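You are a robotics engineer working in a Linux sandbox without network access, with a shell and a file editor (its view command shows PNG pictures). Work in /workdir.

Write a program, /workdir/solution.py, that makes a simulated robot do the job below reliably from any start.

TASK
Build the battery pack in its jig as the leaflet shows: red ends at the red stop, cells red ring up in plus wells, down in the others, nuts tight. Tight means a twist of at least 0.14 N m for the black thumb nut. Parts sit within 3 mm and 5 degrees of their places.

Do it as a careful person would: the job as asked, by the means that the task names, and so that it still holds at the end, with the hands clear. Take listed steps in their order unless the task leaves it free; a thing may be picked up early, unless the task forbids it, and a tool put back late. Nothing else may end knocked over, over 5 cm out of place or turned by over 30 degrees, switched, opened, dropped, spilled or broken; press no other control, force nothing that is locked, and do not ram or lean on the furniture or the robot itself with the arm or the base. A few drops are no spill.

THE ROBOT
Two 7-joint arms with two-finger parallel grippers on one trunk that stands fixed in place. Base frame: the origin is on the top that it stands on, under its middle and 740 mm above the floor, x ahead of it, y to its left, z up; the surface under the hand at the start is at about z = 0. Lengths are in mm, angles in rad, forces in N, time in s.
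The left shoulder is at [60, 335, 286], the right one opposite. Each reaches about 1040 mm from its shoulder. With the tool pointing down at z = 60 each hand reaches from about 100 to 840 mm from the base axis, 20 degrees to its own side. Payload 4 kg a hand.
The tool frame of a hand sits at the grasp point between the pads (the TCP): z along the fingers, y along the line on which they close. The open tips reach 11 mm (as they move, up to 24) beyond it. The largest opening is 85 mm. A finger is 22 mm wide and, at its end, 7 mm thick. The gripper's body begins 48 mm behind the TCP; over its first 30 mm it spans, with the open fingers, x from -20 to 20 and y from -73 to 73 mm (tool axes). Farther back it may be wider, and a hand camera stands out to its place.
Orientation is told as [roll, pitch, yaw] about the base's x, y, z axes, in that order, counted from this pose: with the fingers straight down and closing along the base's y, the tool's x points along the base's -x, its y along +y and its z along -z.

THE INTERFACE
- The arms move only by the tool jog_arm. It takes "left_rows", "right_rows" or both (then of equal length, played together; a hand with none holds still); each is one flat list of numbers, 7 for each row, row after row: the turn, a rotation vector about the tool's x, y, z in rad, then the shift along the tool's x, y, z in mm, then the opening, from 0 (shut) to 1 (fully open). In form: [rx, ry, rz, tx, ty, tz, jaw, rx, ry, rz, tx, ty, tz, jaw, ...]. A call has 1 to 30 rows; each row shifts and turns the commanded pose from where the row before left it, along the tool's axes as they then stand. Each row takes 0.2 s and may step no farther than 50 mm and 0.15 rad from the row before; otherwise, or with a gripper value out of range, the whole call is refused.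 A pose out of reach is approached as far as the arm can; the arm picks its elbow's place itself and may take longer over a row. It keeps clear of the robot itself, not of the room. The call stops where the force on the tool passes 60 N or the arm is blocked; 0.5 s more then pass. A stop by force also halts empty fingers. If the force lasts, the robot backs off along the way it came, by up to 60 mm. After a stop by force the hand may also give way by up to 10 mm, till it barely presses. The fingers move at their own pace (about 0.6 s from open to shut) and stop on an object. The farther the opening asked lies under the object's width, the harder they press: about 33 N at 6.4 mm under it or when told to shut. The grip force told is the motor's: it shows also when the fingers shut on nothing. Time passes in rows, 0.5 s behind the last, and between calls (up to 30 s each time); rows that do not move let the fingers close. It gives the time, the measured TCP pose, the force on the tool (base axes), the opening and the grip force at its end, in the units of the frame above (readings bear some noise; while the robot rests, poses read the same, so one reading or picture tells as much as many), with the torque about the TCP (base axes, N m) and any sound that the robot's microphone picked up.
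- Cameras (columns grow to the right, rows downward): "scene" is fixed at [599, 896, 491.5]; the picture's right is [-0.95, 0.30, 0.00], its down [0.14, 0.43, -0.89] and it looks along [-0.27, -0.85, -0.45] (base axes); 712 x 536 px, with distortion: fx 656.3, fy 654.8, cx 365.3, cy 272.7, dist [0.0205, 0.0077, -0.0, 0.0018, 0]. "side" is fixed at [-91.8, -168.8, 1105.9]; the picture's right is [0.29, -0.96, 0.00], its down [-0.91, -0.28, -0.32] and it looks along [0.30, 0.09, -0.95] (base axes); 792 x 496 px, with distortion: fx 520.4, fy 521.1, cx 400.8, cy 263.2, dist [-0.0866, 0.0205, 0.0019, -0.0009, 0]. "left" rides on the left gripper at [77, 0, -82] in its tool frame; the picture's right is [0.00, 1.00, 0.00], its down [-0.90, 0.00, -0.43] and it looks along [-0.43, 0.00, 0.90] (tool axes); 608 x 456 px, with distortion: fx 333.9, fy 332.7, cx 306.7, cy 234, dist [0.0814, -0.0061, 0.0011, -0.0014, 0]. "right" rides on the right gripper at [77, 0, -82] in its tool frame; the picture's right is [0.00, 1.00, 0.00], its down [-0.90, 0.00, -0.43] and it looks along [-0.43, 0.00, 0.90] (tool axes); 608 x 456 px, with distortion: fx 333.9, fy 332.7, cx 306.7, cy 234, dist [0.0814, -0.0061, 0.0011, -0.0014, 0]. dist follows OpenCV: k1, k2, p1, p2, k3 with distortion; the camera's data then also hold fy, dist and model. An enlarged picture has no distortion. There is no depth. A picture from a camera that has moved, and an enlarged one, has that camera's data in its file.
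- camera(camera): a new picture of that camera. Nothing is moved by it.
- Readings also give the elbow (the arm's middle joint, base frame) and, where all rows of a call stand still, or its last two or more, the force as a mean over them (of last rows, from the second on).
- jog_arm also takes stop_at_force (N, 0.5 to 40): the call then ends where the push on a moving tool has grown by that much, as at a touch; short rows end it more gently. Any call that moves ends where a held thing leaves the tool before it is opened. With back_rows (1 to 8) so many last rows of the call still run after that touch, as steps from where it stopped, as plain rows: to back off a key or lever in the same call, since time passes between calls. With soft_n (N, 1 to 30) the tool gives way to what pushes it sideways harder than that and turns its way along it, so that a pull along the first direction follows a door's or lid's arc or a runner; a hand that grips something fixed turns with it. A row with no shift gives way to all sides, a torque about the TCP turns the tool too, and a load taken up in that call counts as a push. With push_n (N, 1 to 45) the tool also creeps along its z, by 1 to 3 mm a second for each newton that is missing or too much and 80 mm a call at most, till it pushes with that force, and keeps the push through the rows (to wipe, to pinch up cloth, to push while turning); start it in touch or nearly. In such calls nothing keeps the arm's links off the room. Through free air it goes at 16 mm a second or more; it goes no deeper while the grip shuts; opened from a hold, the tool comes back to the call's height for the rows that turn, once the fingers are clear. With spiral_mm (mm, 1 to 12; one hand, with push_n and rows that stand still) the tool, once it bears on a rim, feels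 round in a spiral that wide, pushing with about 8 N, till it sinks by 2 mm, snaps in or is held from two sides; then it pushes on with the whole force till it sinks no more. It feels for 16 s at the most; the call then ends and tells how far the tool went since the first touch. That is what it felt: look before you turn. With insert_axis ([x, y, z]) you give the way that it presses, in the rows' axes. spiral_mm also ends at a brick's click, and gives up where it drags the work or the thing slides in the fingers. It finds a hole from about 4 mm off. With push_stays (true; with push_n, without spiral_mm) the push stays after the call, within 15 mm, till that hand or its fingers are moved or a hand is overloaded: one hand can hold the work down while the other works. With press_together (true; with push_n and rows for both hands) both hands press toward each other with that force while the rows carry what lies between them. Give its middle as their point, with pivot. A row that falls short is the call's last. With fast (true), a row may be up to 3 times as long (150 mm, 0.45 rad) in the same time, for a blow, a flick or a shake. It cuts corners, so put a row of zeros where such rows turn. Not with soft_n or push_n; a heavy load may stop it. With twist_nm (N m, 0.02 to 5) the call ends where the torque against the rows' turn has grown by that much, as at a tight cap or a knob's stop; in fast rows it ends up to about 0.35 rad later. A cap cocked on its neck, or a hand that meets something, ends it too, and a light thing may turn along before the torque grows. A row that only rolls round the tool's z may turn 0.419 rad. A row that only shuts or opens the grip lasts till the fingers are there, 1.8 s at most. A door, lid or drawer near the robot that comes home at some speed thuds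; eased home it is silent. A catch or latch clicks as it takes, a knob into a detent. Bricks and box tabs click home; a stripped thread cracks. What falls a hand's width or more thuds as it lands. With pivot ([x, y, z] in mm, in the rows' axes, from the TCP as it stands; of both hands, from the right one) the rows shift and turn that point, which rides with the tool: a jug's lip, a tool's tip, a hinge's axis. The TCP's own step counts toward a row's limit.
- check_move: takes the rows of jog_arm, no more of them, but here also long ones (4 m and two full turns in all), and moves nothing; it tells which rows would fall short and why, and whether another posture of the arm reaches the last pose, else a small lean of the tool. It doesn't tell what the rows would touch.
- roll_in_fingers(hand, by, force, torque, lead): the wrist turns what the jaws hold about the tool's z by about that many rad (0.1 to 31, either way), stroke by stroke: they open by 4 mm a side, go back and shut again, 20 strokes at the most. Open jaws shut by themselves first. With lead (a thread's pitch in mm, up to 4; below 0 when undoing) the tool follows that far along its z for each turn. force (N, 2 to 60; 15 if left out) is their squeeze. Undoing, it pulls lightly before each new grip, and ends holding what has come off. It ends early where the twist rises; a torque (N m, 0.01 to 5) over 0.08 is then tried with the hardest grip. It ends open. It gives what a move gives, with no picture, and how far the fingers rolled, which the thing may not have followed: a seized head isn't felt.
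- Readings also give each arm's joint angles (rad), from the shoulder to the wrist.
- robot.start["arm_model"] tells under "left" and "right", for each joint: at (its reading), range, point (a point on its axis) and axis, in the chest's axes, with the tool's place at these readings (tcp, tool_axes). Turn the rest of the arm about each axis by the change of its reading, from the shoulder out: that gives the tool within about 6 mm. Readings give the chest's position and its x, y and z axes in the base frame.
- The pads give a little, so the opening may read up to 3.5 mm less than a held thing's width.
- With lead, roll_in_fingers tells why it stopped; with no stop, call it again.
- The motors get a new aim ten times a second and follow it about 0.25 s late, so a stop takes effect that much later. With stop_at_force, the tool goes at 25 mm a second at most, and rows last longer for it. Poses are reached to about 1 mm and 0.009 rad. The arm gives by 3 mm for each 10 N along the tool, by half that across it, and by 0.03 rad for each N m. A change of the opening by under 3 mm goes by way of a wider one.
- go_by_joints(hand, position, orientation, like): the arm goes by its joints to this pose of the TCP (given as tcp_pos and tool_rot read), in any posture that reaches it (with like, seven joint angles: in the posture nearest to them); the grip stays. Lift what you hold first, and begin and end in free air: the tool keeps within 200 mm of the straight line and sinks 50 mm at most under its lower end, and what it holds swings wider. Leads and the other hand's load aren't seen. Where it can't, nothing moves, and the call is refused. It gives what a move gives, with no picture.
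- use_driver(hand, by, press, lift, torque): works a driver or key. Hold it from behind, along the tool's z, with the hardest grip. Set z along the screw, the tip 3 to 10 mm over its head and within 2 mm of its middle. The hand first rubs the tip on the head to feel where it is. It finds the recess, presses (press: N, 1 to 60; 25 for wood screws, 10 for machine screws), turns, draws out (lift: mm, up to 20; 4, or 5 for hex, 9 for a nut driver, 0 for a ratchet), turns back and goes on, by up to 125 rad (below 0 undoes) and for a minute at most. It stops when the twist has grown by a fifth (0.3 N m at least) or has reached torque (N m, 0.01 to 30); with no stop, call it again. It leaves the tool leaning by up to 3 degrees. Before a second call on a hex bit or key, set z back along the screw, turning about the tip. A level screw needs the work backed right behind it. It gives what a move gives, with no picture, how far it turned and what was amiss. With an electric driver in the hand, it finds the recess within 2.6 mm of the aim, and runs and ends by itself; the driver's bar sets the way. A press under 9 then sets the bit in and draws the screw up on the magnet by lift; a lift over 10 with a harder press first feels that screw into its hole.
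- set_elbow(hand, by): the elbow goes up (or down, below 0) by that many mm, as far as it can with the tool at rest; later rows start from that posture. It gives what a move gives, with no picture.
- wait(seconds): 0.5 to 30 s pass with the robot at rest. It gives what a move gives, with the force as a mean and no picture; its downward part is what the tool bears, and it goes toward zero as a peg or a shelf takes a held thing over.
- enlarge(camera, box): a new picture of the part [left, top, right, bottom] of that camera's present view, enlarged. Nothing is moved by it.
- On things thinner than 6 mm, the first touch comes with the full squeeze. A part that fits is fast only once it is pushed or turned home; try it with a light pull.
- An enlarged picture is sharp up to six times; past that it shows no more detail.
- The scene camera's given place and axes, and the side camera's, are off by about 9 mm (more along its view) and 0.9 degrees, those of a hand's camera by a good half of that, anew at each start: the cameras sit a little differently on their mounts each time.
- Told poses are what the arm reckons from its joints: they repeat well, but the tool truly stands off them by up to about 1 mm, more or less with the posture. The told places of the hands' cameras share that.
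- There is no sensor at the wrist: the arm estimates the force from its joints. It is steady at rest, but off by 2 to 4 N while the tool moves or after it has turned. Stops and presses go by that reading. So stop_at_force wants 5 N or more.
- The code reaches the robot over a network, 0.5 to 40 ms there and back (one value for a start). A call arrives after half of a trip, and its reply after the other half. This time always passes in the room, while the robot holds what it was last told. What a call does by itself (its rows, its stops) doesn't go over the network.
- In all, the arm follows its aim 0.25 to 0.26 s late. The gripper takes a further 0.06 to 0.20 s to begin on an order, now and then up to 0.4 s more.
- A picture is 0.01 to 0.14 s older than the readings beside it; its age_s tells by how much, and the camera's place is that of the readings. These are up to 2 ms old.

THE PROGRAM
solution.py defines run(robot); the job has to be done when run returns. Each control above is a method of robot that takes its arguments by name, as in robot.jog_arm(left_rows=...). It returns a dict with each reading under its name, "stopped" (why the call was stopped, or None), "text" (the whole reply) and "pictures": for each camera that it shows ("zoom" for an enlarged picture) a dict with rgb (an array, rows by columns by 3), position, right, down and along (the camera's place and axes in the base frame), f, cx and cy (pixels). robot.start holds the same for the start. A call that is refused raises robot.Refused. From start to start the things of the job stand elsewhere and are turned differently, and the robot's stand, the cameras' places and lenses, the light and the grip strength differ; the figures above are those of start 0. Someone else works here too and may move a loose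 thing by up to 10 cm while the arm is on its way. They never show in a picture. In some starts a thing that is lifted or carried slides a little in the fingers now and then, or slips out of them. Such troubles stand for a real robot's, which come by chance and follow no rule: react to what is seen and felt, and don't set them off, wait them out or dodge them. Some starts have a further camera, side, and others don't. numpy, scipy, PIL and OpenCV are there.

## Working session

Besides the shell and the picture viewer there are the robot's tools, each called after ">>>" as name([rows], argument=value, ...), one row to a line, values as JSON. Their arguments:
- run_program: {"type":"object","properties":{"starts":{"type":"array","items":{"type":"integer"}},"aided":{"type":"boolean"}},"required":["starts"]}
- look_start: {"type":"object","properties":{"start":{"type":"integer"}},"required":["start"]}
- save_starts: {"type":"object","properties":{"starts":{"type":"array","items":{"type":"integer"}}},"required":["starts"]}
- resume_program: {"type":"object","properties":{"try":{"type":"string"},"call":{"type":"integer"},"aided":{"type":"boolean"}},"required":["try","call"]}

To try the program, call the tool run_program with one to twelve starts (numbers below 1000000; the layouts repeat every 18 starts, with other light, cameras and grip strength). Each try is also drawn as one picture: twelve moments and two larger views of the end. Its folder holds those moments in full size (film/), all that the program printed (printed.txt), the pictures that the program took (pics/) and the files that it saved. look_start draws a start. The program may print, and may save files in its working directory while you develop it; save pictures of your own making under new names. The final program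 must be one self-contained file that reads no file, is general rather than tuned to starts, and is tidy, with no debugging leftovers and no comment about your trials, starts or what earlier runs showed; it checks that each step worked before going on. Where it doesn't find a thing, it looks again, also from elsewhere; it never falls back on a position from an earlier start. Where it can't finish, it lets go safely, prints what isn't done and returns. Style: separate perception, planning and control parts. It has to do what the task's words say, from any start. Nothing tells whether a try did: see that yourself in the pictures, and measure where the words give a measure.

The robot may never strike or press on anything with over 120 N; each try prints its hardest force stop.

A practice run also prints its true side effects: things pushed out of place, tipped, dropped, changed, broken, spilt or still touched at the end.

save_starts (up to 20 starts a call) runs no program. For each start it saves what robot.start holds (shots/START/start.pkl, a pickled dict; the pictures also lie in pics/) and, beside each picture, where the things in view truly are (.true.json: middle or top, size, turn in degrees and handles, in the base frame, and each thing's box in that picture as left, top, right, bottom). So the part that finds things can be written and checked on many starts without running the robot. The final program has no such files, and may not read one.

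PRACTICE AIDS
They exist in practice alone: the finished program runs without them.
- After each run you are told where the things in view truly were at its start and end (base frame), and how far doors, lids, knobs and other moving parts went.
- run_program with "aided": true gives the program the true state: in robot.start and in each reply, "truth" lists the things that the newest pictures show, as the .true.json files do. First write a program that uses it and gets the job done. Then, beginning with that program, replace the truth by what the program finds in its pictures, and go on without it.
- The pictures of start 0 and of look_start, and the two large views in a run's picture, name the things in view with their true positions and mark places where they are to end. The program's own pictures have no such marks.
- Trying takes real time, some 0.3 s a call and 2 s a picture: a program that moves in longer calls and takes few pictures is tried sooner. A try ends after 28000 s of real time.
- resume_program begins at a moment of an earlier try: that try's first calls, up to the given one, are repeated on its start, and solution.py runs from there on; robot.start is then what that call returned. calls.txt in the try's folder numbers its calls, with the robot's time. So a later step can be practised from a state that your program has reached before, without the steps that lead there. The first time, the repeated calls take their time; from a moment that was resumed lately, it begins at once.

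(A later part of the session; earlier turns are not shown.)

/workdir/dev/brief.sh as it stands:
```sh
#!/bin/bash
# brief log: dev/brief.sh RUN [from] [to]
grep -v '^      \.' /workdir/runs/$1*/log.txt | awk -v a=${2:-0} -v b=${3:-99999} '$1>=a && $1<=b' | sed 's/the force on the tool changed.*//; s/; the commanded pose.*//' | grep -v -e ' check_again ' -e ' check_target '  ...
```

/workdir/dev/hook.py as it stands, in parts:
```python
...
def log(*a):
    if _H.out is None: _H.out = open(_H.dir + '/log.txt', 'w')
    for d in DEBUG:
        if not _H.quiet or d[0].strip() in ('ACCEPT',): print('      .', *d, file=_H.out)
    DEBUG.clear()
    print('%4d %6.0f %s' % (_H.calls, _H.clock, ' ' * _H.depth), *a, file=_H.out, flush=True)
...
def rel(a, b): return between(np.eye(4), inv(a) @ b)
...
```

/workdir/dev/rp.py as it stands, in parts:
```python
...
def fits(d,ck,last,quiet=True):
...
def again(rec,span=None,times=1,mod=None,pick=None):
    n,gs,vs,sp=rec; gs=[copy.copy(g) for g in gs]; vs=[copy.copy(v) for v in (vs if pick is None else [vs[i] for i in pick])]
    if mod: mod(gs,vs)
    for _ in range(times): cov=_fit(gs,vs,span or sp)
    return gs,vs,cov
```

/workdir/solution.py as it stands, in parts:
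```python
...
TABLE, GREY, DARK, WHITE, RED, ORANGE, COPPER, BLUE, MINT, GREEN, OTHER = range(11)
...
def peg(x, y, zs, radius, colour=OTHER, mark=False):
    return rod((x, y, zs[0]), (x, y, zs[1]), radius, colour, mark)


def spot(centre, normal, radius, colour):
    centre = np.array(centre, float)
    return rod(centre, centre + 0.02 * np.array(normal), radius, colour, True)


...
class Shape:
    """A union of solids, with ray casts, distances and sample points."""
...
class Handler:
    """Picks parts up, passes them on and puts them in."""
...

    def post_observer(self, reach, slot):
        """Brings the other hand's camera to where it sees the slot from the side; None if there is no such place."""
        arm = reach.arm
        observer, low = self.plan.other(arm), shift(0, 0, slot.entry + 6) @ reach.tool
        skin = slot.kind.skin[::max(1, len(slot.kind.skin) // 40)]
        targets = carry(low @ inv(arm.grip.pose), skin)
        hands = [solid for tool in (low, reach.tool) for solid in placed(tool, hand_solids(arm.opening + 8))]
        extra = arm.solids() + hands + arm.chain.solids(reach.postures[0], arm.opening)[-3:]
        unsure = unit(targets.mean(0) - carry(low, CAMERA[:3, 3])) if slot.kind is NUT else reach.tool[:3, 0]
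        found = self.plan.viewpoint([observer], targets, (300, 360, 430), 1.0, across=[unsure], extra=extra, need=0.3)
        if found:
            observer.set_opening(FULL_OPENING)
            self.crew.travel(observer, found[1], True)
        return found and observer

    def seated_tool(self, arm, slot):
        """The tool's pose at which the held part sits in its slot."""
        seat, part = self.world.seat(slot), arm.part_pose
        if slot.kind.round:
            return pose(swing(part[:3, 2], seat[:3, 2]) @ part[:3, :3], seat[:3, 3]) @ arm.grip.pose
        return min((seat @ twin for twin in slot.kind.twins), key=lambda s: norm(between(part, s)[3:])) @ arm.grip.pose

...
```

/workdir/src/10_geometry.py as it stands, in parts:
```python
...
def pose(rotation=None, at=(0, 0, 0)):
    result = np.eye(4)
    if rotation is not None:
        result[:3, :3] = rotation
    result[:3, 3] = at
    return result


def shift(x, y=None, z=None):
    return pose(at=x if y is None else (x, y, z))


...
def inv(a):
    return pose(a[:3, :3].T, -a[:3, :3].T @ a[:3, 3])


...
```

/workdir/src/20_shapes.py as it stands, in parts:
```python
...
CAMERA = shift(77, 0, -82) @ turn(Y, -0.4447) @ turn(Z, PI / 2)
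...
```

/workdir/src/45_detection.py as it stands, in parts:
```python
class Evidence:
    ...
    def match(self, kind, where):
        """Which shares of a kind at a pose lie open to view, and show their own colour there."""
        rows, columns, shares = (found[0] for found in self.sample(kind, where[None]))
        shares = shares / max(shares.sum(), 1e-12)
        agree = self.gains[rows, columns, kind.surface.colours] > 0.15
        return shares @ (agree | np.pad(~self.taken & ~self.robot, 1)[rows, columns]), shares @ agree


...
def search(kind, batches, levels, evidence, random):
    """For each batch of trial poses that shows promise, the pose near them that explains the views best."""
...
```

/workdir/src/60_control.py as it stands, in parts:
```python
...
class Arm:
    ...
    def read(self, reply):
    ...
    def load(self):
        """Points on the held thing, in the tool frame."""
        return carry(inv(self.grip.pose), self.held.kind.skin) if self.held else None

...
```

View /workdir/runs/017_start27/film.png

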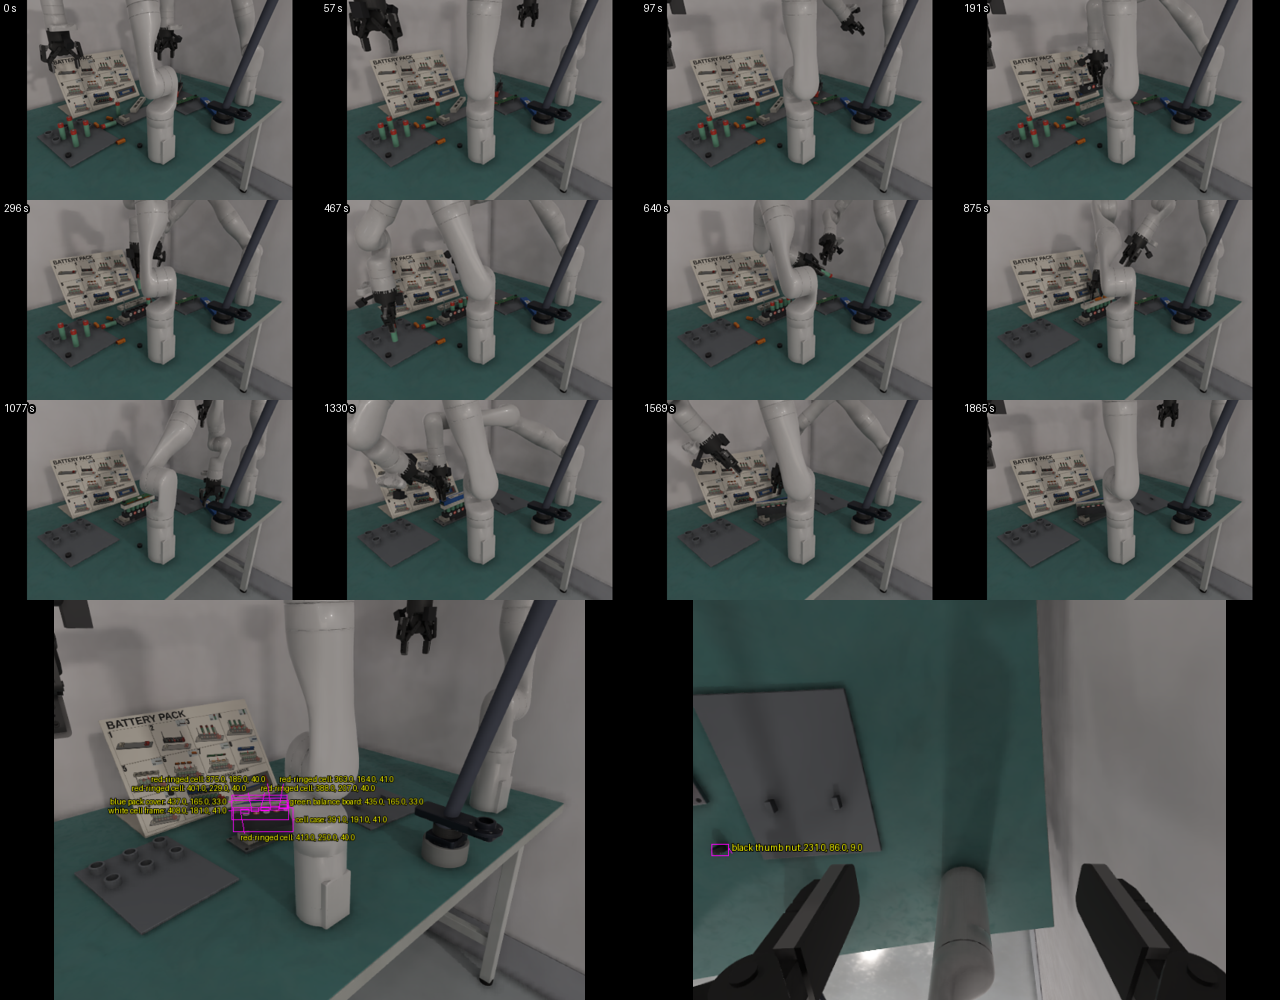

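```bash
cd /workdir && rm dev/nutexp; cat > tmp/q3.py <<'P'
import pickle,re,glob,sys
for d in sorted(glob.glob('/workdir/runs/01[567]_*')):
    want={}
    kind=''
    for l in open(d+'/log.txt',errors='replace'):
        m=re.match(r' *(\d+) +\d+ +(.*)',l)
        if not m: continue
        c,s=int(m[1]),m[2]
        if s.startswith('pick'): kind=s; 
        if 'nut' in kind and s.startswith('shut'): want[c]=('shut',kind[:75],'left' if 'left[' in kind else 'right')
        if 'nut' in kind and (s.startswith('height') or 'EXP down 0 0' in s): want[c]=('cont',s[:40],'left' if 'left[' in kind else 'right')
    f=open(d+'/calls.pkl','rb'); print(d[-12:])
    while True:
        try: c,name,k,r=pickle.load(f)
        except EOFError: break
        if c in want:
            w=want[c]; p=r[w[2]+'_tcp_pos']
            if w[0]=='shut': z0=p[2]; k0=w[1]
            else: print('  ',c,w[1],p,'rise %.1f'%(p[2]-z0),k0[14:])
P
python3 tmp/q3.py; W=190 dev/brief.sh 017_start34 845 880;  W=190 dev/brief.sh 017_start27 808 842
```

```text
s/015_start0
   714 height over seat 1.3 [ 1.1 -0.2  0.9] [359.8, -92.1, 138.5] rise 113.2 @[140.9 176.6   5.4]^0 right[141. 177.  27.]/0 op42
   758 height over seat 2.4 [1.  1.5 0.4] [359.6, 75.7, 139.8] rise 112.5 @[192.7  29.3   5.4]^0 right[193.  29.  27.]/0 op42
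s/015_start2
   697 height over seat 0.8 [0.5 0.4 1.1] [359.8, -93.1, 140.0] rise 112.6 @[178.8 250.6   5.4]^0 right[179. 251.  27.]/0 op42
   871 height over seat 2.7 [-1.5  0.4 -0.5] [361.2, 71.8, 138.9] rise 112.4 @[220.    1.7   5.4]^0 left[220.   2.  27.]/0 op42
/016_start19
   832 height over seat 3.4 [0.8 0.4 0.3] [360.1, 175.7, 140.1] rise 113.2 @[239.9  63.    5.4]^0 right[240.  63.  27.]/0 op42
   938 height over seat 4.0 [-0.2  1.3  1.6] [361.1, 9.1, 141.8] rise 115.2 @[477.5  99.1   5.4]^0 right[477.  99.  27.]/0 op42
/016_start24
   775 height over seat 3.2 [-0.9  0.1  0.3] [462.9, -237.0, 139.0] rise 112.8 @[442.5 -41.3   5.4]^0 left[442. -41.  27.]/0 op42
   867 height over seat 2.6 [-1.3  0.4  1.2] [344.3, -118.3, 141.2] rise 113.4 @[ 499.4 -101.2    7.5]^18 left[ 506. -100.   28.]/18 op42
/017_start27
   832 height over seat 1.8 [-1.   0.7  0.8] [359.8, 104.8, 139.3] rise 106.9 @[281.5 577.1  10.7]^0 left[281. 577.  32.]/0 op42
   907 EXP down 0 0 [-0.3  0.4  2.2] [-0.8  0.1 [361.1, 274.6, 140.5] rise 113.4 @[480.5  77.9   5.4]^0 right[481.  78.  27.]/0 op42
/017_start34
   871 height over seat 1.4 [ 0.6  2.4 -0.2] [360.8, 106.0, 139.5] rise 113.0 @[481.8  99.1   5.4]^0 left[482.  99.  27.]/0 op42
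   937 EXP down 0 0 [-0.5  0.3  1.5] [-0.8  0.2 [360.1, 274.6, 138.1] rise 110.0 @[213.7 655.    8.3]^31 left[204. 659.  26.]/31 op42
   980 height over seat 4.6 [-1.1  1.2  2.8] [360.3, 273.4, 131.0] rise 102.9 @[213.7 655.    8.3]^31 left[204. 659.  26.]/31 op42
 845   1187      shut 19.2 of 20.0
 850   1192      fit sup 0.78/58 [  0.    0.7  -1.4 -35.4 -40.8   0. ] cam [-0. -0.  0. -0.  0.  0.]
 850   1192  insert left[361. 107. 139.]/3 op28 the nut at the red end
 854   1199      fit sup 0.97/72 [-0.1  0.4  0.4 16.9  5.6  0.1] cam [-0. -0. -0. -0. -0.  0.]
 860   1202      fit sup 0.98/141 [  0.1  -0.3   0.3 -14.7  -7.1  -0.2] sup 0.70/686 [-0.3  0.4 -0.9 -0.1  1.3  2.3] cam [ 0.7  0.8 -2.3  2.9  0.8  2.8]
 865   1210      fit sup 0.88/127 [-0.  -0.   0.  -0.5  1.5  0. ] sup 0.76/686 [-0.   0.1  0.1  0.9  0.5 -0.3] cam [ 0.2 -0.6  0.5  0.  -1.3  0.4]
 870   1217      fit sup 0.87/126 [-0.  -0.   0.  -1.8  2.4  0. ] sup 0.74/664 [-0.1  0.1  0.1  1.1  0.8 -0.2] cam [ 0.4 -0.3  0.3  0.1 -0.6  1. ]
 871   1226      height over seat 1.4 [ 0.6  2.4 -0.2]
 880   1233       fit sup 0.89/115 [-0.  -0.  -0.  -4.   2.4 -0.1] sup 0.82/843 [-0.   0.  -0.   0.6 -0.  -0.1] cam [ 0.5 -0.2  0.3 -0.6  0.6  0.8]
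 880   1233       -> [  0.4   0.    3.9  -3.5 -44.8  -1.8] 3s
 880   1233  pick thumb nut@[218. 652.  16.]^91 left[231. 657.  33.]/46 op42
 810   1128      shut 19.9 of 20.0
 815   1133      fit sup 0.94/73 [-0.1 -0.5  0.3 28.5 40.7 -0.5] cam [ 0.  0. -0.  0. -0.  0.]
 815   1133  insert left[359. 106. 138.]/3 op28 the nut at the red end
 820   1151      fit sup 0.95/74 [-0.3  0.3 -0.2  7.  -1.9 -0. ] cam [ 0.  0.  0.  0. -0. -0.]
 826   1154      fit sup 0.91/137 [ 0.1  0.2 -0.2 19.1 -0.7 -0.1] sup 0.81/773 [-0.2 -1.3  0.5  4.   1.8  7. ] cam [-0.3 -1.7  0.3  2.7 -6.6  3.1]
 831   1159      fit sup 0.89/137 [-0.  -0.   0.   0.   0.6  0. ] sup 0.80/730 [-0.1  0.1  0.   1.1  1.4  0.1] cam [ 0.2  0.   0.1  0.  -0.1  0.8]
 832   1166      height over seat 1.8 [-1.   0.7  0.8]
 841   1173       fit sup 0.84/112 [-0.1 -0.2  0.1 -6.4  2.  -0.2] sup 0.81/779 [ 0.   0.1  0.1  1.2 -0.7 -0.4] cam [ 0.4 -0.4  0.4 -0.3 -0.2  0.6]
 841   1173       -> [  0.3   0.4   4.1   2.3 -34.7   7.1] 3s
 841   1173  pick thumb nut@[151.5 353.2   5.4]^0 right[159. 350.  29.]/30 op42
```

```bash
cd /workdir && cat dev/rp.py dev/replay.py; sed -n 95,265p src/30_vision.py
```

```text
# helpers: exec(open('dev/rp.py').read()); F=fits(run,ck,last) -> list of (call, guesses, views, before, cams, span)
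import sys
LIB=1
exec(open('/workdir/dev/replay.py').read())
def fits(d,ck,last,quiet=True):
    d=glob.glob(f'/workdir/runs/{d}*')[0] if not d.startswith('/') else d
    job=opened(d,ck,last); F=[]; inner=_G['fit']
    if quiet: _H.out=open('/dev/null','w')
    def fit(gs,vs,span):
        rec=(_H.calls,[copy.copy(g) for g in gs],[copy.copy(v) for v in vs],span); r=inner(gs,vs,span); F.append(rec); return r
    _G['fit']=fit
    if ck:
        def once(): del job.scout.survey
        job.scout.survey=once
    try: job.run()
    except Done: pass
    _G['fit']=inner; _H.out=sys.stdout
    return job,F
def again(rec,span=None,times=1,mod=None,pick=None):
    n,gs,vs,sp=rec; gs=[copy.copy(g) for g in gs]; vs=[copy.copy(v) for v in (vs if pick is None else [vs[i] for i in pick])]
    if mod: mod(gs,vs)
    for _ in range(times): cov=_fit(gs,vs,span or sp)
    return gs,vs,cov
# offline replay of a recorded run from a checkpoint: python3 dev/replay.py RUNDIR CK [LASTCALL]
import glob,sys,os
for f in sorted(glob.glob('/workdir/src/*.py'))+['/workdir/dev/hook.py']: exec(compile(open(f).read(),f,'exec'))
class Done(BaseException): pass
class Tape(Proxy):
    class Refused(Exception): pass
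    def __init__(s,d,at,last=10**9):
        s.f=open(d+'/calls.pkl','rb'); s.last=last
        while True:
            n,name,k,r=pickle.load(s.f)
            if not isinstance(r,str): s.start=r
            if n>=at: break
        s.start=_unpack(s.start); _H.calls=at
    def __getattr__(s,name):
        def call(**k):
            try: n,nm,kk,r=pickle.load(s.f)
            except EOFError: raise Done
            if nm!=name or n>s.last: log('TAPE ENDS',n,nm,'asked',name); raise Done
            _H.calls=n
            if isinstance(r,str): raise s.Refused(r)
            _note(name,k,r); return _unpack(r)
        return call
def opened(d,at,last=10**9):
    os.makedirs('/workdir/tmp/rp',exist_ok=True); _H.dir='/workdir/tmp/rp'; _H.out=sys.stdout; _H.listed=at>0
    t=Tape(d,at,last); job=restore(f'{d}/ck{at:04d}.pkl',t) if at else Job(t); _H.job=job
    return job
if 'LIB' not in globals():
    job=opened(sys.argv[1],*map(int,sys.argv[2:4]))
    if int(sys.argv[2]):
        def once(): del job.scout.survey
        job.scout.survey=once
    try: job.run()
    except Done: log('done')
        return unit(np.concatenate([flat, np.ones_like(flat[..., :1])], -1)) @ self.pose[:3, :3].T

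    def at_height(self, pixels, z):
        rays = self.rays(pixels)
        return self.eye + rays * ((z - self.eye[2]) / np.minimum(rays[..., 2:], -0.02))

    def scale(self, point):
        """Pixels for each mm at a point."""
        return self.focal[0] / max((point - self.eye) @ self.pose[:3, 2], 20.0)

    def holds(self, pixels, rim=1.0):
        return ((pixels >= rim) & (pixels <= self.size - 1 - rim)).all(-1)

    def cast(self, shape, where, pixels):
        return shape.cast(carry(inv(where), self.eye), self.rays(pixels) @ where[:3, :3])

    def silhouette(self, bodies):
        """The pixels covered by convex bodies, each given by its corners."""
        mask = np.zeros(self.size[::-1], np.uint8)
        back = inv(self.pose)
        for corners in bodies:
            local = carry(back, corners)
            front, behind = local[local[:, 2] > 15], local[local[:, 2] <= 15]
            if len(front):
                share = (front[:, None, 2:] - 15) / (front[:, None, 2:] - behind[:, 2:])
                local = np.vstack([front, (front[:, None] + share * (behind - front[:, None])).reshape(-1, 3)])
                pixels = local[:, :2] / local[:, 2:] * self.focal + self.centre
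                cv2.fillConvexPoly(mask, cv2.convexHull(np.round(pixels).astype(np.int32)), 1)
        return mask > 0


@dataclass
class Guess:
    """A shape's pose to be fitted, with its spread along and about the axes of frame."""
    shape: Shape
    pose: np.ndarray
    spread: tuple
    frame: np.ndarray = field(default_factory=lambda: np.eye(4))
    support: float = 0.0
    count: int = 0
    doubt: np.ndarray = None


def visible_edges(view, guess, others):
    """Edge points of a guess that show as a change of colour: points, normals, colours on both sides."""
    shape, where = guess.shape, guess.pose
    scale = view.scale(where[:3, 3])
    points, tangents = shape.edges(carry(inv(where), view.eye), max(0.8, 6 / scale))
    world = carry(where, points)
    pixels = view.project(world)
    keep = view.holds(pixels, 4)
    points, tangents, world, pixels = points[keep], tangents[keep], world[keep], pixels[keep]
    normals = unit(view.project(world + tangents @ where[:3, :3].T * 0.1) - pixels)[:, ::-1] * [1, -1]
    ranges = np.linalg.norm(world - view.eye, axis=1)
    palette = np.r_[shape.colours, -1]
    sides = [view.cast(shape, where, pixels + normals * step) for step in (-0.3, 0.3, -2.0, 2.0)]
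    colours = [palette[index] for _, index in sides]
    nearest = np.minimum(sides[0][0], sides[1][0])
    slant = np.linalg.norm(np.cross(view.rays(pixels) @ where[:3, :3], tangents), axis=1).clip(0.3)
    keep = (np.abs(nearest - ranges) * slant < 0.3 + 3 / scale + 3 / math.sqrt(scale)) & (colours[0] != colours[1])
    keep &= (colours[0] == colours[2]) & (colours[1] == colours[3])
    keep &= view.blockers.cast(view.eye, view.rays(pixels), 0.8)[0] > ranges - 1
    for other in others:
        keep &= view.cast(other.shape, other.pose, pixels)[0] > ranges - 1
    return points[keep], normals[keep], colours[0][keep], colours[1][keep]


def find_edges(view, pixels, normals, before, after, span):
    """Searches along each normal for the edge between two colours (-1: any but the other one)."""
    step = max(0.5, span / 14)
    pad = math.ceil(2.0 / step) if step < 1.5 else 2
    count = math.ceil(span / step) + pad + 1
    offsets = np.arange(-count, count + 1) * step
    line = pixels[:, None] + offsets[:, None] * normals[:, None]
    image = view.blurred(0.7 if step < 1.5 else 1.5)
    profile = 0
    for aside in (-1.5, 0, 1.5):
        spots = (line + aside * (normals[:, None, ::-1] * [1, -1])).astype(np.float32)
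        profile = profile + cv2.remap(image, spots, None, cv2.INTER_CUBIC, borderMode=cv2.BORDER_REPLICATE) / 3
    slope = np.linalg.norm(profile[:, 2:] - profile[:, :-2], axis=2) / min(2 * step, 2.0)
    slope = np.pad(slope, ((0, 0), (1, 1)))
    odds = colour_odds(profile)
    odds[..., ORANGE] = odds[..., COPPER] = odds[..., ORANGE] + odds[..., COPPER]
    odds[..., DARK] += 0.3 * odds[..., GREY]
    odds[..., GREY] += 0.3 * (odds[..., DARK] + odds[..., WHITE])
    odds[..., OTHER] = 0.5
    rows = np.arange(len(pixels))

    def fits(colour, opposite):
        own = odds[rows, :, np.where(colour < 0, opposite, colour)]
        return np.clip(np.where(colour[:, None] < 0, 1 - own, own), 0, 1) + 0.08

    inner = slice(pad, -pad)
    peak = (slope >= np.roll(slope, 1, 1)) & (slope >= np.roll(slope, -1, 1)) & (slope > 1.3)
    agree = fits(before, after)[:, :-2 * pad] * fits(after, before)[:, 2 * pad:]
    score = (peak * np.sqrt(slope))[:, inner] * agree * np.exp(-0.7 * (offsets[inner] / span) ** 2)
    best = score.argmax(1) + pad
    left, top, right = (slope[rows, best + k] for k in (-1, 0, 1))
    found = offsets[best] + step * 0.5 * (left - right) / np.minimum(left - 2 * top + right, -1e-6)
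    trust = np.minimum(1, top / 4) * np.minimum(1, 4 * agree[rows, best - pad]) * (score.max(1) > 0)
    return pixels + found[:, None] * normals, trust


def fit(guesses, views, span):
    """Moves the guesses, and within their wobble the cameras, until the shapes' edges lie on the
    pictures' edges. Span is how far off, in mm, the edges may lie to begin with."""
    stations = list(dict.fromkeys(view.station for view in views))
    anchors = [next(v for v in views if v.station == s) for s in stations]
    movers = guesses + anchors
    priors = [m.pose.copy() for m in movers]
    weights = [np.kron(np.eye(2), g.frame[:3, :3].T) / np.array(g.spread)[:, None] for g in guesses]
    weights += [np.diag(1 / np.repeat(view.wobble, 3)) for view in anchors]
    size = 6 * len(movers)
    spans = [span / 2.2 ** k for k in range(6) if span / 2.2 ** k > 0.35] + [0.3, 0.3]
    for span in spans:
        matches = []
        for (g, guess), view in itertools.product(enumerate(guesses), views):
            points, normals, before, after = visible_edges(view, guess, [o for o in guesses if o is not guess])
            if len(points) >= 6:
                scale = view.scale(guess.pose[:3, 3])
                reach = max(2.0, span * scale)
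                edges, trust = find_edges(view, view.project(carry(guess.pose, points)), normals, before, after, reach)
                noise = math.hypot(0.3, 0.06 * scale, 0.1 * reach) * math.sqrt(max(1, len(points) / 40))
                matches.append((g, view, points, normals, edges, trust, reach, noise))
        for softness in (1.0, 0.5, 0.3, 0.25):
            normal, pull = np.zeros((size, size)), np.zeros(size)
            tally = np.zeros((len(guesses), 2))
            for m, (mover, prior, weight) in enumerate(zip(movers, priors, weights)):
                block = slice(6 * m, 6 * m + 6)
                normal[block, block] = weight.T @ weight
                pull[block] = normal[block, block] @ between(mover.pose, prior)
            for g, view, points, normals, edges, trust, reach, noise in matches:
                world = carry(guesses[g].pose, points)
                local = carry(inv(view.pose), world)
                miss = ((edges - view.project(world)) * normals).sum(1)
                slant = normals * view.focal / local[:, 2:]
                slant = np.c_[slant, -(slant * local[:, :2]).sum(1) / local[:, 2]] @ view.pose[:3, :3].T
                rows = np.c_[slant, np.cross(world - guesses[g].pose[:3, 3], slant),
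                             -slant, -np.cross(world - view.eye, slant)]
                share = trust / (1 + (miss / (softness * reach)) ** 2) ** 2 / noise ** 2
                index = np.r_[6 * g + np.arange(6), 6 * (len(guesses) + stations.index(view.station)) + np.arange(6)]
                normal[np.ix_(index, index)] += rows.T @ (rows * share[:, None])
                pull[index] += rows.T @ (share * miss)
                tally[g] += ((np.abs(miss) < 0.6 * reach) & (trust > 0.15)).sum(), len(miss)
            steps = np.linalg.solve(normal, pull).reshape(-1, 6)
            for guess, step in zip(guesses, steps):
                guess.pose = moved(guess.pose, step)
            for view in views:
                view.pose = moved(view.pose, steps[len(guesses) + stations.index(view.station)])
    doubt = np.linalg.inv(normal)
    for g, guess in enumerate(guesses):
        guess.count = int(tally[g, 0])
        guess.support = tally[g, 0] / max(tally[g, 1], 16)
        guess.doubt = np.sqrt(np.diag(doubt)[6 * g:6 * g + 6])
    return doubt


def camera_mount(pairs):
    """How a hand's camera sits off its told place, from pairs of a whole view and close views of the open fingers."""
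    wholes, closes = [whole for whole, _ in pairs], [view for _, views in pairs for view in views]
    best = 0.0, np.eye(4)
    for start, coarse in itertools.product((0, 4, -4), (True, False)):
        camera = shift(0, 0, start) @ CAMERA if coarse else shift(0, 0, start or 2) @ CAMERA @ best[1]
        for views, span in ((wholes, 10.0), (closes, 2.0))[not coarse:]:
            for view in views:
                view.pose, view.station, view.wobble = camera, None, (7, 0.01)
            fingers = Guess(OPEN_FINGERS, np.eye(4), (1e-3,) * 3 + (1e-6,) * 3)
            fit([fingers], views, span)
            camera = views[0].pose
        best = max(best, (fingers.support, inv(CAMERA) @ camera), key=lambda found: found[0])
    return best
```

```bash
cd /workdir && cat > tmp/q4.py <<'P'
exec(open('dev/rp.py').read())
import re
for run,cont in (('016_start19',832),('016_start19',938),('016_start24',775),('016_start24',867),('017_start27',832),('017_start27',907),('017_start34',871)):
    d='/workdir/runs/'+run
    cks=sorted(int(f[-8:-4]) for f in glob.glob(d+'/ck*.pkl')); ck=max(c for c in cks if c<cont)
    f=open(d+'/calls.pkl','rb'); R={}
    while True:
        try: c,name,k,r=pickle.load(f)
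        except EOFError: break
        if ck<=c<=cont: R[c]=r
    job,F=fits(run,ck,cont-1)
    arm=next(a for a in job.crew.arms if a.held)
    zc=R[cont][arm.side+'_tcp_pos'][2]
    print(run,cont,arm.side,'contact z',zc)
    last={}
    for rec in F:
        if len(rec[1])==2: last[rec[0]]=rec
    for c,rec in last.items():
        tool=rec[2][0].told@inv(CAMERA)
        for pick in (None,[0,1]):
            gs,vs,cov=again(rec,pick=pick,times=2)
            nut,base=gs; rel=(inv(base.pose)@nut.pose)[:3,3]; intool=(inv(tool)@nut.pose)[:3,3]
            post=base.pose@shift(np.sign(rel[0])*84,0,107)
            print('  ',c,'own ' if pick else 'both','nut in tool',intool.round(1),'post in tool',(inv(tool)@post)[:3,3].round(1),'base z %.1f'%(post[2,3]-107),'gap err %.1f'%(rel[2]-105.1-(tool[2,3]-zc)),'sup %.2f %.2f'%(nut.support,base.support),'doubt',nut.doubt[:3].round(2),base.doubt[:3].round(2), '' if pick else (tool[:3,:3].T@vs[-1].pose[:3,2]).round(1))
P
OMP_NUM_THREADS=1 python3 tmp/q4.py 2>&1 | grep -v TAPE
```

```text
016_start19 832 right contact z 140.1
016_start19 938 right contact z 141.8
016_start24 775 left contact z 139.0
   763 both nut in tool [ 0.4 -0.1 27.1] post in tool [ 2.7  0.9 52.6] base z 7.9 gap err -1.0 sup 0.93 0.79 doubt [0.11 0.12 0.14] [0.16 0.17 0.15] [0.7 0.6 0.5]
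   763 own  nut in tool [-0.2 -0.1 27.7] post in tool [ 2.8  0.9 52.4] base z 8.1 gap err -1.8 sup 0.95 0.95 doubt [0.12 0.13 0.16] [0.16 0.18 0.16] 
   768 both nut in tool [ 1.6  0.1 25.8] post in tool [ 0.3 -0.7 32.8] base z 8.0 gap err -0.0 sup 0.80 0.86 doubt [0.11 0.13 0.14] [0.18 0.19 0.12] [0.7 0.6 0.5]
   768 own  nut in tool [ 0.1 -0.1 27.5] post in tool [ 0.3 -0.7 32.8] base z 8.1 gap err -1.6 sup 0.97 0.97 doubt [0.16 0.18 0.23] [0.2  0.21 0.13] 
   773 both nut in tool [ 1.6  0.  25.9] post in tool [ 2.2  0.2 32. ] base z 8.0 gap err -0.0 sup 0.79 0.87 doubt [0.11 0.13 0.14] [0.18 0.19 0.12] [0.7 0.6 0.5]
   773 own  nut in tool [ 0.1 -0.1 27.4] post in tool [ 2.3  0.2 32. ] base z 8.0 gap err -1.5 sup 0.93 0.98 doubt [0.16 0.2  0.24] [0.19 0.2  0.13] 
016_start24 867 left contact z 141.2
   855 both nut in tool [-0.8 -0.1 29. ] post in tool [ 1.  -0.2 53.7] base z 8.4 gap err -1.3 sup 0.96 0.88 doubt [0.11 0.14 0.16] [0.16 0.18 0.18] [-0.7 -0.5  0.5]
   855 own  nut in tool [-1.2 -0.1 29.4] post in tool [ 1.7 -0.3 52.6] base z 9.6 gap err -2.9 sup 0.96 0.94 doubt [0.11 0.14 0.17] [0.17 0.19 0.16] 
   860 both nut in tool [ 0.6  0.  27.6] post in tool [-1.5  0.2 35.3] base z 8.3 gap err 0.2 sup 0.79 0.89 doubt [0.13 0.19 0.21] [0.18 0.2  0.13] [-0.7 -0.5  0.5]
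   860 own  nut in tool [-1.1 -0.1 29.4] post in tool [-1.4  0.1 35.2] base z 8.3 gap err -1.6 sup 0.95 0.95 doubt [0.15 0.21 0.25] [0.2  0.23 0.15] 
   865 both nut in tool [-0.3 -0.  28.6] post in tool [ 0.6 -0.1 33.6] base z 8.2 gap err -0.7 sup 0.83 0.88 doubt [0.13 0.19 0.21] [0.17 0.2  0.13] [-0.7 -0.5  0.5]
   865 own  nut in tool [-1.  -0.1 29.3] post in tool [ 0.6 -0.1 33.6] base z 8.3 gap err -1.4 sup 0.96 0.94 doubt [0.16 0.21 0.24] [0.18 0.22 0.14] 
017_start27 832 left contact z 139.3
   826 both nut in tool [-0.6 -0.1 27.5] post in tool [ 2.8 -1.1 53. ] base z 8.1 gap err -1.3 sup 0.88 0.82 doubt [0.07 0.12 0.13] [0.17 0.17 0.14] [-0.8  0.4  0.3]
   826 own  nut in tool [-0.7 -0.1 27.6] post in tool [ 2.8 -1.1 52.7] base z 8.4 gap err -1.8 sup 0.97 0.79 doubt [0.08 0.14 0.16] [0.19 0.17 0.13] 
   831 both nut in tool [-0.7 -0.1 27.6] post in tool [-0.7 -0.5 33.9] base z 8.1 gap err -1.5 sup 0.88 0.79 doubt [0.08 0.12 0.13] [0.14 0.16 0.13] [-0.8  0.4  0.3]
   831 own  nut in tool [-0.8 -0.1 27.7] post in tool [-0.7 -0.5 33.9] base z 8.1 gap err -1.5 sup 0.98 0.79 doubt [0.08 0.14 0.15] [0.15 0.17 0.14] 
017_start27 907 right contact z 140.5
   898 both nut in tool [-0.2  0.  27.5] post in tool [-1.8  0.9 51.6] base z 8.7 gap err -0.8 sup 0.98 0.69 doubt [0.07 0.12 0.13] [0.14 0.15 0.12] [-0.8  0.5  0.3]
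   898 own  nut in tool [-0.5  0.  27.9] post in tool [-1.7  0.9 51.3] base z 9.0 gap err -1.5 sup 0.98 0.79 doubt [0.07 0.12 0.14] [0.14 0.14 0.12] 
   903 both nut in tool [-0.3 -0.  27.8] post in tool [ 0.6  0.1 33.7] base z 8.8 gap err -1.2 sup 0.96 0.68 doubt [0.08 0.13 0.14] [0.14 0.16 0.13] [-0.8  0.5  0.3]
   903 own  nut in tool [-0.6  0.  28.2] post in tool [ 0.6  0.1 33.6] base z 8.9 gap err -1.6 sup 0.94 0.82 doubt [0.08 0.14 0.15] [0.14 0.16 0.13] 
017_start34 871 left contact z 139.5
   860 both nut in tool [ 0.8 -0.  27.5] post in tool [ 3.2 -0.5 53.1] base z 8.2 gap err -1.3 sup 0.98 0.69 doubt [0.08 0.13 0.13] [0.16 0.18 0.2 ] [-0.9  0.3  0.3]
   860 own  nut in tool [ 0.5  0.  27.9] post in tool [ 3.7 -0.3 51.8] base z 9.5 gap err -3.0 sup 0.98 0.77 doubt [0.08 0.13 0.14] [0.16 0.18 0.19] 
   865 both nut in tool [ 0.5  0.1 27.8] post in tool [ 1.8 -0.3 32.8] base z 8.8 gap err -2.2 sup 0.86 0.76 doubt [0.08 0.13 0.13] [0.16 0.17 0.14] [-0.9  0.3  0.3]
   865 own  nut in tool [ 0.5  0.1 27.9] post in tool [ 1.9 -0.3 32.7] base z 9.0 gap err -2.4 sup 0.99 0.77 doubt [0.08 0.14 0.14] [0.18 0.19 0.15] 
   870 both nut in tool [ 0.6  0.  27.8] post in tool [ 0.4  0.1 34.1] base z 8.5 gap err -2.0 sup 0.86 0.75 doubt [0.08 0.12 0.13] [0.17 0.16 0.14] [-0.9  0.3  0.3]
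   870 own  nut in tool [ 0.5  0.  27.9] post in tool [ 0.7  0.1 33.7] base z 8.9 gap err -2.4 sup 0.99 0.70 doubt [0.08 0.13 0.14] [0.18 0.2  0.16] 
```

```bash
cd /workdir && cat > tmp/q5.py <<'P'
exec(open('dev/rp.py').read())
import re
_new=Handler.post_observer
import inspect
src=open('/workdir/runs/016_start19/solution.py').read()
i=src.index('    def post_observer'); j=src.index('    def seated_tool'); exec('class _O:\n'+src[i:j])
data=[]
for run,cont,lvl in (('016_start19',832,104.9),('016_start19',938,107),('016_start24',775,104.9),('016_start24',867,104.9),('017_start27',832,104.9),('017_start27',907,104.9),('017_start34',871,104.9)):
    Handler.post_observer=_O.post_observer if run.startswith('016') else _new
    d='/workdir/runs/'+run
    cks=sorted(int(f[-8:-4]) for f in glob.glob(d+'/ck*.pkl')); ck=max(c for c in cks if c<cont)
    f=open(d+'/calls.pkl','rb'); R={}
    while True:
        try: c,name,k,r=pickle.load(f)
        except EOFError: break
        if ck<=c<=cont: R[c]=r
    job,F=fits(run,ck,cont-1)
    arm=next(a for a in job.crew.arms if a.held)
    zc=R[cont][arm.side+'_tcp_pos'][2]
    recs=[r for r in F if len(r[1])==2]
    if recs: data.append((run,cont,zc,lvl,recs[-1]))
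for r,c,h in ((9.9,0,11),(9.9,.5,11),(9.9,.8,11),(10,.8,11),(10,1.1,11),(9.75,0,11),(9.8,.5,11)):
    sh=Shape([peg(0,0,(c,h-c),r,DARK),peg(0,0,(0,h),r-c,DARK),spot((0,0,h),Z,2.3,OTHER)])
    print('r',r,'c',c)
    for pick in (None,[0,1]):
        out=[]
        for run,cont,zc,lvl,rec in data:
            tool=rec[2][0].told@inv(CAMERA)
            def mod(gs,vs): gs[0].shape=sh
            gs,vs,cov=again(rec,pick=pick,times=2,mod=mod)
            nut,base=gs; rel=(inv(base.pose)@nut.pose)[:3,3]; post=base.pose@shift(np.sign(rel[0])*84,0,107)
            out.append('%4.1f x%4.1f s%.2f'%(rel[2]-lvl-(tool[2,3]-zc),((nut.pose-post)[:3,3]*[1,1,0])@tool[:3,0],nut.support))
        print('   ','own ' if pick else 'both',' | '.join(out))
print([(d[0],d[1]) for d in data])
P
OMP_NUM_THREADS=1 python3 tmp/q5.py 2>&1 | grep -v TAPE
```

```text
r 9.9 c 0
    both  0.5 x 0.4 s0.93 |  0.1 x 1.8 s0.71 |  0.1 x-0.6 s0.77 | -0.0 x-0.3 s0.80 | -0.7 x 0.8 s0.98 | -1.1 x-0.8 s0.95 | -1.6 x 0.7 s0.99
    own  -0.1 x-0.2 s0.98 | -1.2 x 0.4 s1.00 | -1.4 x-2.1 s0.95 | -1.2 x-1.5 s0.97 | -1.3 x 0.2 s0.97 | -1.3 x-1.0 s0.98 | -2.2 x 0.0 s0.99
r 9.9 c 0.5
    both  1.8 x 1.0 s0.98 |  1.0 x 2.1 s0.97 |  0.7 x-0.7 s0.97 |  1.0 x 0.2 s0.98 |  1.1 x 2.0 s0.98 |  1.0 x 0.6 s0.96 |  0.5 x 2.0 s0.98
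    own   2.1 x 1.5 s0.99 |  0.7 x 1.8 s0.99 |  0.8 x-0.5 s0.98 |  1.0 x 0.3 s0.99 |  1.0 x 1.9 s0.99 |  0.9 x 0.6 s0.99 |  0.2 x 1.8 s0.99
r 9.9 c 0.8
    both  1.2 x 1.2 s0.99 |  1.5 x 2.3 s0.97 |  0.7 x-0.9 s0.79 |  1.7 x 0.6 s0.98 |  1.8 x 2.5 s0.99 |  1.9 x 1.3 s0.97 |  1.1 x 2.5 s0.99
    own   3.3 x 2.4 s0.98 |  1.8 x 2.6 s1.00 |  2.0 x 0.5 s0.98 |  2.3 x 1.2 s1.00 |  2.3 x 2.8 s0.98 |  2.2 x 1.6 s0.97 |  1.3 x 2.7 s0.99
r 10 c 0.8
    both  1.7 x 0.8 s0.97 |  1.2 x 2.2 s0.99 |  0.9 x-0.6 s0.98 |  1.3 x 0.3 s0.98 |  1.4 x 2.1 s0.97 |  1.4 x 0.9 s0.95 |  0.9 x 2.3 s0.98
    own   2.6 x 1.8 s0.98 |  1.2 x 2.1 s1.00 |  1.3 x-0.1 s0.99 |  1.6 x 0.6 s1.00 |  1.6 x 2.3 s0.98 |  1.5 x 1.0 s0.97 |  0.7 x 2.2 s0.98
r 10 c 1.1
    both  1.3 x 1.3 s0.97 |  1.7 x 2.3 s0.97 |  0.5 x-1.4 s0.81 |  1.6 x 0.3 s0.81 |  2.0 x 2.5 s0.92 |  2.1 x 1.4 s0.95 |  1.3 x 2.5 s0.97
    own   3.8 x 2.8 s0.98 |  2.3 x 3.0 s0.99 |  2.6 x 0.8 s0.98 |  2.9 x 1.6 s1.00 |  2.8 x 3.2 s0.97 |  2.7 x 1.9 s0.99 |  1.9 x 3.0 s0.97
r 9.75 c 0
    both  1.2 x 0.9 s0.95 |  0.6 x 2.1 s0.83 |  0.4 x-0.6 s0.85 |  0.4 x-0.1 s0.93 |  0.3 x 1.5 s0.97 | -0.1 x-0.0 s0.95 | -0.4 x 1.5 s0.97
    own   0.9 x 0.6 s0.95 | -0.2 x 1.3 s0.99 | -0.1 x-1.1 s0.97 | -0.1 x-0.5 s0.99 | -0.2 x 1.1 s0.96 | -0.4 x-0.2 s0.97 | -1.3 x 0.8 s0.99
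r 9.8 c 0.5
    both  2.1 x 1.2 s0.97 |  1.4 x 2.4 s0.98 |  0.9 x-0.6 s0.97 |  1.4 x 0.5 s0.99 |  1.6 x 2.3 s0.98 |  1.4 x 1.0 s0.94 |  1.0 x 2.4 s0.98
    own   2.8 x 2.0 s0.97 |  1.4 x 2.4 s0.99 |  1.5 x 0.2 s0.98 |  1.7 x 0.8 s1.00 |  1.7 x 2.5 s0.98 |  1.6 x 1.2 s0.97 |  0.8 x 2.3 s0.99
[('016_start19', 832), ('016_start19', 938), ('016_start24', 775), ('016_start24', 867), ('017_start27', 832), ('017_start27', 907), ('017_start34', 871)]
```

```bash
cd /workdir && cat > dev/stats.py <<'P'
# python3 dev/stats.py GLOB... : per kind, heights over seat and seat offsets
import sys,re,glob,collections,numpy as np
H=collections.defaultdict(list); S=collections.defaultdict(list)
for d in sorted(sum((glob.glob(f'/workdir/runs/{a}*') for a in sys.argv[1:]),[])):
    kind=ctx=''
    for l in open(d+'/log.txt',errors='replace'):
        m=re.match(r' *(\d+) +(\d+) +(.*)',l)
        if not m: continue
        s=m[3]; w=s.split()[0] if s.split() else ''
        if w=='insert': kind=re.search(r'case|ring up|ring down|frame|link|board|cover|nut',s)[0]
        if w=='tighten': kind='tight'
        if w.startswith(('check_','sight_')): ctx=w
        if w=='height': H[kind].append(float(s.split()[3]))
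        if w=='->' and ctx=='sight_seat' and '[' in s: S[kind].append([float(x) for x in re.findall(r'\[(.*?)\]',s)[0].split()])
for k in S: print(k.ljust(10),'H',np.array(H[k]),'\n           seat mean',np.mean(S[k],0).round(1),'sd',np.std(S[k],0).round(1),'max',np.abs(S[k]).max(0))
P
python3 dev/stats.py 015 016 017; W=190 dev/brief.sh 017_start27 576 610 | head -20;  W=190 dev/brief.sh 017_start34 605 645; W=190 dev/brief.sh 017_start34 195 225
```

```text
case       H [0.5 0.4 0.7 0.1 0.7 7.5 0. ] 
           seat mean [ 0.   0.1 -0.1 -0.3 -2.4 -1.2] sd [0.3 0.3 0.4 1.9 1.8 1.4] max [0.7 0.5 0.8 3.5 3.6 3.1]
ring up    H [-0.4  0.1  0.1  0.7  0.1  0.4  0.8  0.4  0.7  0.3  0.1  0.2  0.   0.4
  0.5  0.2 -0.   0.7] 
           seat mean [-0.2  0.   0.7  0.1  3.4 -0.7] sd [0.2 0.3 0.2 3.2 4.1 1.8] max [0.5 0.7 1.1 5.6 9.2 4.7]
ring down  H [ 0.  -0.3 -0.5  0.3 -0.5 -0.3 -0.6 -0.6 -0.7 -0.8 -0.6 -0.5 -1.  -0.7
  0.2 -0.1 -0.5 -0.6] 
           seat mean [ 0.   0.   0.4  3.5 -0.1 -0.3] sd [0.3 0.2 0.1 6.6 9.9 0.9] max [ 0.5  0.4  0.6 12.3 18.2  1.9]
frame      H [ 0.1 -0.4 -0.2 -0.5  0.  -0.2] 
           seat mean [-0.1  0.3 -0.4 -0.2  1.5  2.2] sd [0.2 0.5 0.5 1.1 3.5 4.8] max [0.4 0.8 1.2 2.2 7.6 8. ]
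link       H [ 0.2  0.3  0.2  0.   0.7  0.3  0.3 -0.1 -0.1  0.4 -0.3  0.2  0.1  2.2
 -0.4  2.6  0.1 -0.7] 
           seat mean [  0.4  -0.2  -0.2 -16.7  -0.8   8.5] sd [ 0.6  0.3  0.3 18.   9.2 13.3] max [ 1.3  0.7  1.  67.8 29.4 38.5]
board      H [ 0.1  0.4 -0.5 -0.8  0.2 -0. ] 
           seat mean [ 0.  -0.2 -0.9  5.7 -3.  -2. ] sd [ 0.2  0.3  0.1 11.6  1.   2.8] max [ 0.3  0.7  1.1 17.7  4.6  5. ]
cover      H [-0.4 -0.8 -0.3 -1.1 -0.3 -0.5] 
           seat mean [ 0.2  0.3 -0.5  1.1 -1.7  1.8] sd [0.2 0.3 0.4 3.9 2.6 2. ] max [0.5 0.8 0.8 8.2 4.7 4.9]
nut        H [1.3 2.4 0.8 2.7 3.4 4.  3.2 2.6 1.8 1.4 4.6] 
           seat mean [  0.3   0.    3.2  -4.3 -14.4   1.5] sd [ 1.4  0.5  1.4 20.7 32.7  4. ] max [ 4.9  1.6  5.4 49.5 62.3 11. ]
tight      H [] 
           seat mean [ -0.2   0.3  -1.7 -16.   -1.1   0.4] sd [ 0.7  0.3  1.1 26.7 14.7  3.3] max [ 1.9  1.2  3.8 75.4 32.9  7. ]
 576    808      fit sup 0.99/129 [  0.2   1.9  -2.6 -17.    4.6   1.6] cam [-0. -0.  0.  0. -0.  0.]
 576    808  insert left[362. 190. 116.]/1 op42 link 2
 581    828      fit sup 1.00/126 [ 0.2  0.1  1.  -6.8 24.4  3. ] cam [-0. -0. -0. -0. -0.  0.]
 587    831      fit sup 0.94/203 [ 1.1 -0.2  2.3 -1.  89.2 -1.9] sup 0.94/1129 [ 0.2 -0.1  0.7  0.6  0.8 -3.9] cam [-0.4 -0.1  1.3 -4.   1.  -0.8]
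 592    835      fit sup 0.84/166 [ 0.3 -0.3  0.7 -9.8 11.8  5.4] sup 0.86/858 [0.1 0.2 0.6 1.  0.5 0. ] cam [-0.1  0.   1.  -3.5  1.5 -0.7]
 597    838      fit sup 0.87/168 [ -0.1  -0.6  -0.1 -13.9   0.    6.2] sup 0.86/838 [ 0.  -0.1  0.6  1.5  0.2 -1.2] cam [-0.5  0.   1.  -3.2  1.3 -2. ]
 599    842      height over seat 2.2 [-0.8  0.3  0.8]
 607    848       fit sup 0.85/76 [ -0.2   0.6  -0.9   4.8  -5.5 -17.4] sup 0.92/1068 [-0.2 -0.1  0.2  0.5  0.4  0.9] cam [-0.  -0.4  0.8 -4.2  2.5 -0.8]
 607    848       -> [ -0.7  -0.1  -0.4   5.6   5.8 -18.3] 
 607    848  pick cell link@[225.3 390.8   7. ]^90 left[232. 390.  26.]/30 op62
 606    882      fit sup 0.84/210 [0.1 0.5 0.1 0.  0.  0.5] cam [-0.  -0.  -0.1 -0.1  0.  -0. ]
 606    882      -> cell link@[486.1 229.5   6.3]^0
 609    885      fit sup 0.83/397 [ 0.3  1.   0.  -0.5 -1.3  2.4] cam [0.1 0.2 0.2 0.6 0.  0. ]
 609    885      -> cell link@[485.9 229.1   6.2]^0
 613    891      shut 12.0 of 12.0
 618    895      fit sup 0.71/61 [ -0.2   0.3  -0.4 -49.1  25.   -1. ] cam [ 0. -0.  0. -0. -0. -0.]
 618    895  insert left[361. 139. 116.]/3 op20 link 1
 622    904      fit sup 0.83/71 [ 0.  -0.8  0.8 13.6  4.1  1.3] cam [-0.  0. -0. -0. -0.  0.]
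 628    907      fit sup 0.78/183 [-0.1  0.1 -0.4 -5.5  9.6  5.7] sup 0.90/792 [ 0.1  0.2 -0.1  1.4 -1.2 -0.4] cam [ 0.7 -0.1 -0.8  1.5  2.2  0.5]
 633    912      fit sup 0.73/159 [-0.3  0.1 -0.1 -1.7  9.1 16.5] sup 0.84/705 [ 0.1 -0.   0.1  0.1 -0.9  0. ] cam [ 0.5 -0.1 -0.2  0.2  1.7  0. ]
 635    921      height over seat 2.6 [-1.5  0.3 -0.7]
 643    927       fit sup 0.89/66 [-0.2 -1.   0.3 -6.  13.9  7.7] sup 0.86/677 [ 0.   0.3  0.7  0.5 -0.2  0.4] cam [ 0.9 -0.2  0.1 -4.6 -0.9  2.2]
 643    927       -> [  1.3  -0.4   0.2 -12.2  -6.2   7.4] 
 643    927  pick cell link@[259.3  35.5   6.2]^0 left[259.  36.  31.]/0 op34
 199    300      fit sup 0.90/767 [-0.2  0.3 -2.1  2.3 -3.2  6.2] sup 0.89/299 [ 0.1 -0.   0.3  1.7  1.6 -0.6] cam [ 0.6  0.1  0.7  0.8  1.4 -1.1]
 203    303      fit sup 0.88/740 [ 0.   0.1 -0.1  0.9  0.   0.8] sup 0.91/310 [-0.4  0.1  1.1  2.2  1.4 -0.8] cam [-1.7  0.2  1.7  3.8  2.2 -0.7]
 207    305      fit sup 0.88/743 [ 0.  -0.  -0.  -0.3 -0.1  0.8] sup 0.92/308 [ 0.2 -0.2  1.6  1.9  1.8 -1.5] cam [-1.6  0.4  2.1  3.   2.  -1.2]
 211    307      fit sup 0.88/741 [ 0.   0.   0.   0.2 -0.3  1. ] sup 0.89/302 [ 0.1  0.2  1.2  1.6  1.9 -0.1] cam [-1.4  0.3  1.9  3.6  2.2 -1.1]
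 213    312      height over seat 7.5 [ 0.2 -2.7  1.9]
 217    314      fit sup 0.85/717 [ 0.  -1.   0.1 20.7 -1.6  2.4] sup 0.91/296 [-0.2 -0.2  1.2  2.8  1.6  1.4] cam [-1.5  0.3  2.1  2.8  3.2 -0.5]
 221    317      fit sup 0.83/703 [ 0.1  0.1 -0.   1.5 -1.9  3.1] sup 0.91/313 [-0.  -0.1  1.5  1.9  1.4 -0.6] cam [-1.7  0.9  2.1  1.   2.1 -0.8]
 225    319      fit sup 0.89/749 [ 0.  -0.2  0.2 -0.7 -1.9  2.6] sup 0.87/301 [ 0.  -0.3  1.6  2.2  1.5  0. ] cam [-1.7  0.4  2.2  1.7  2.  -1.3]
```

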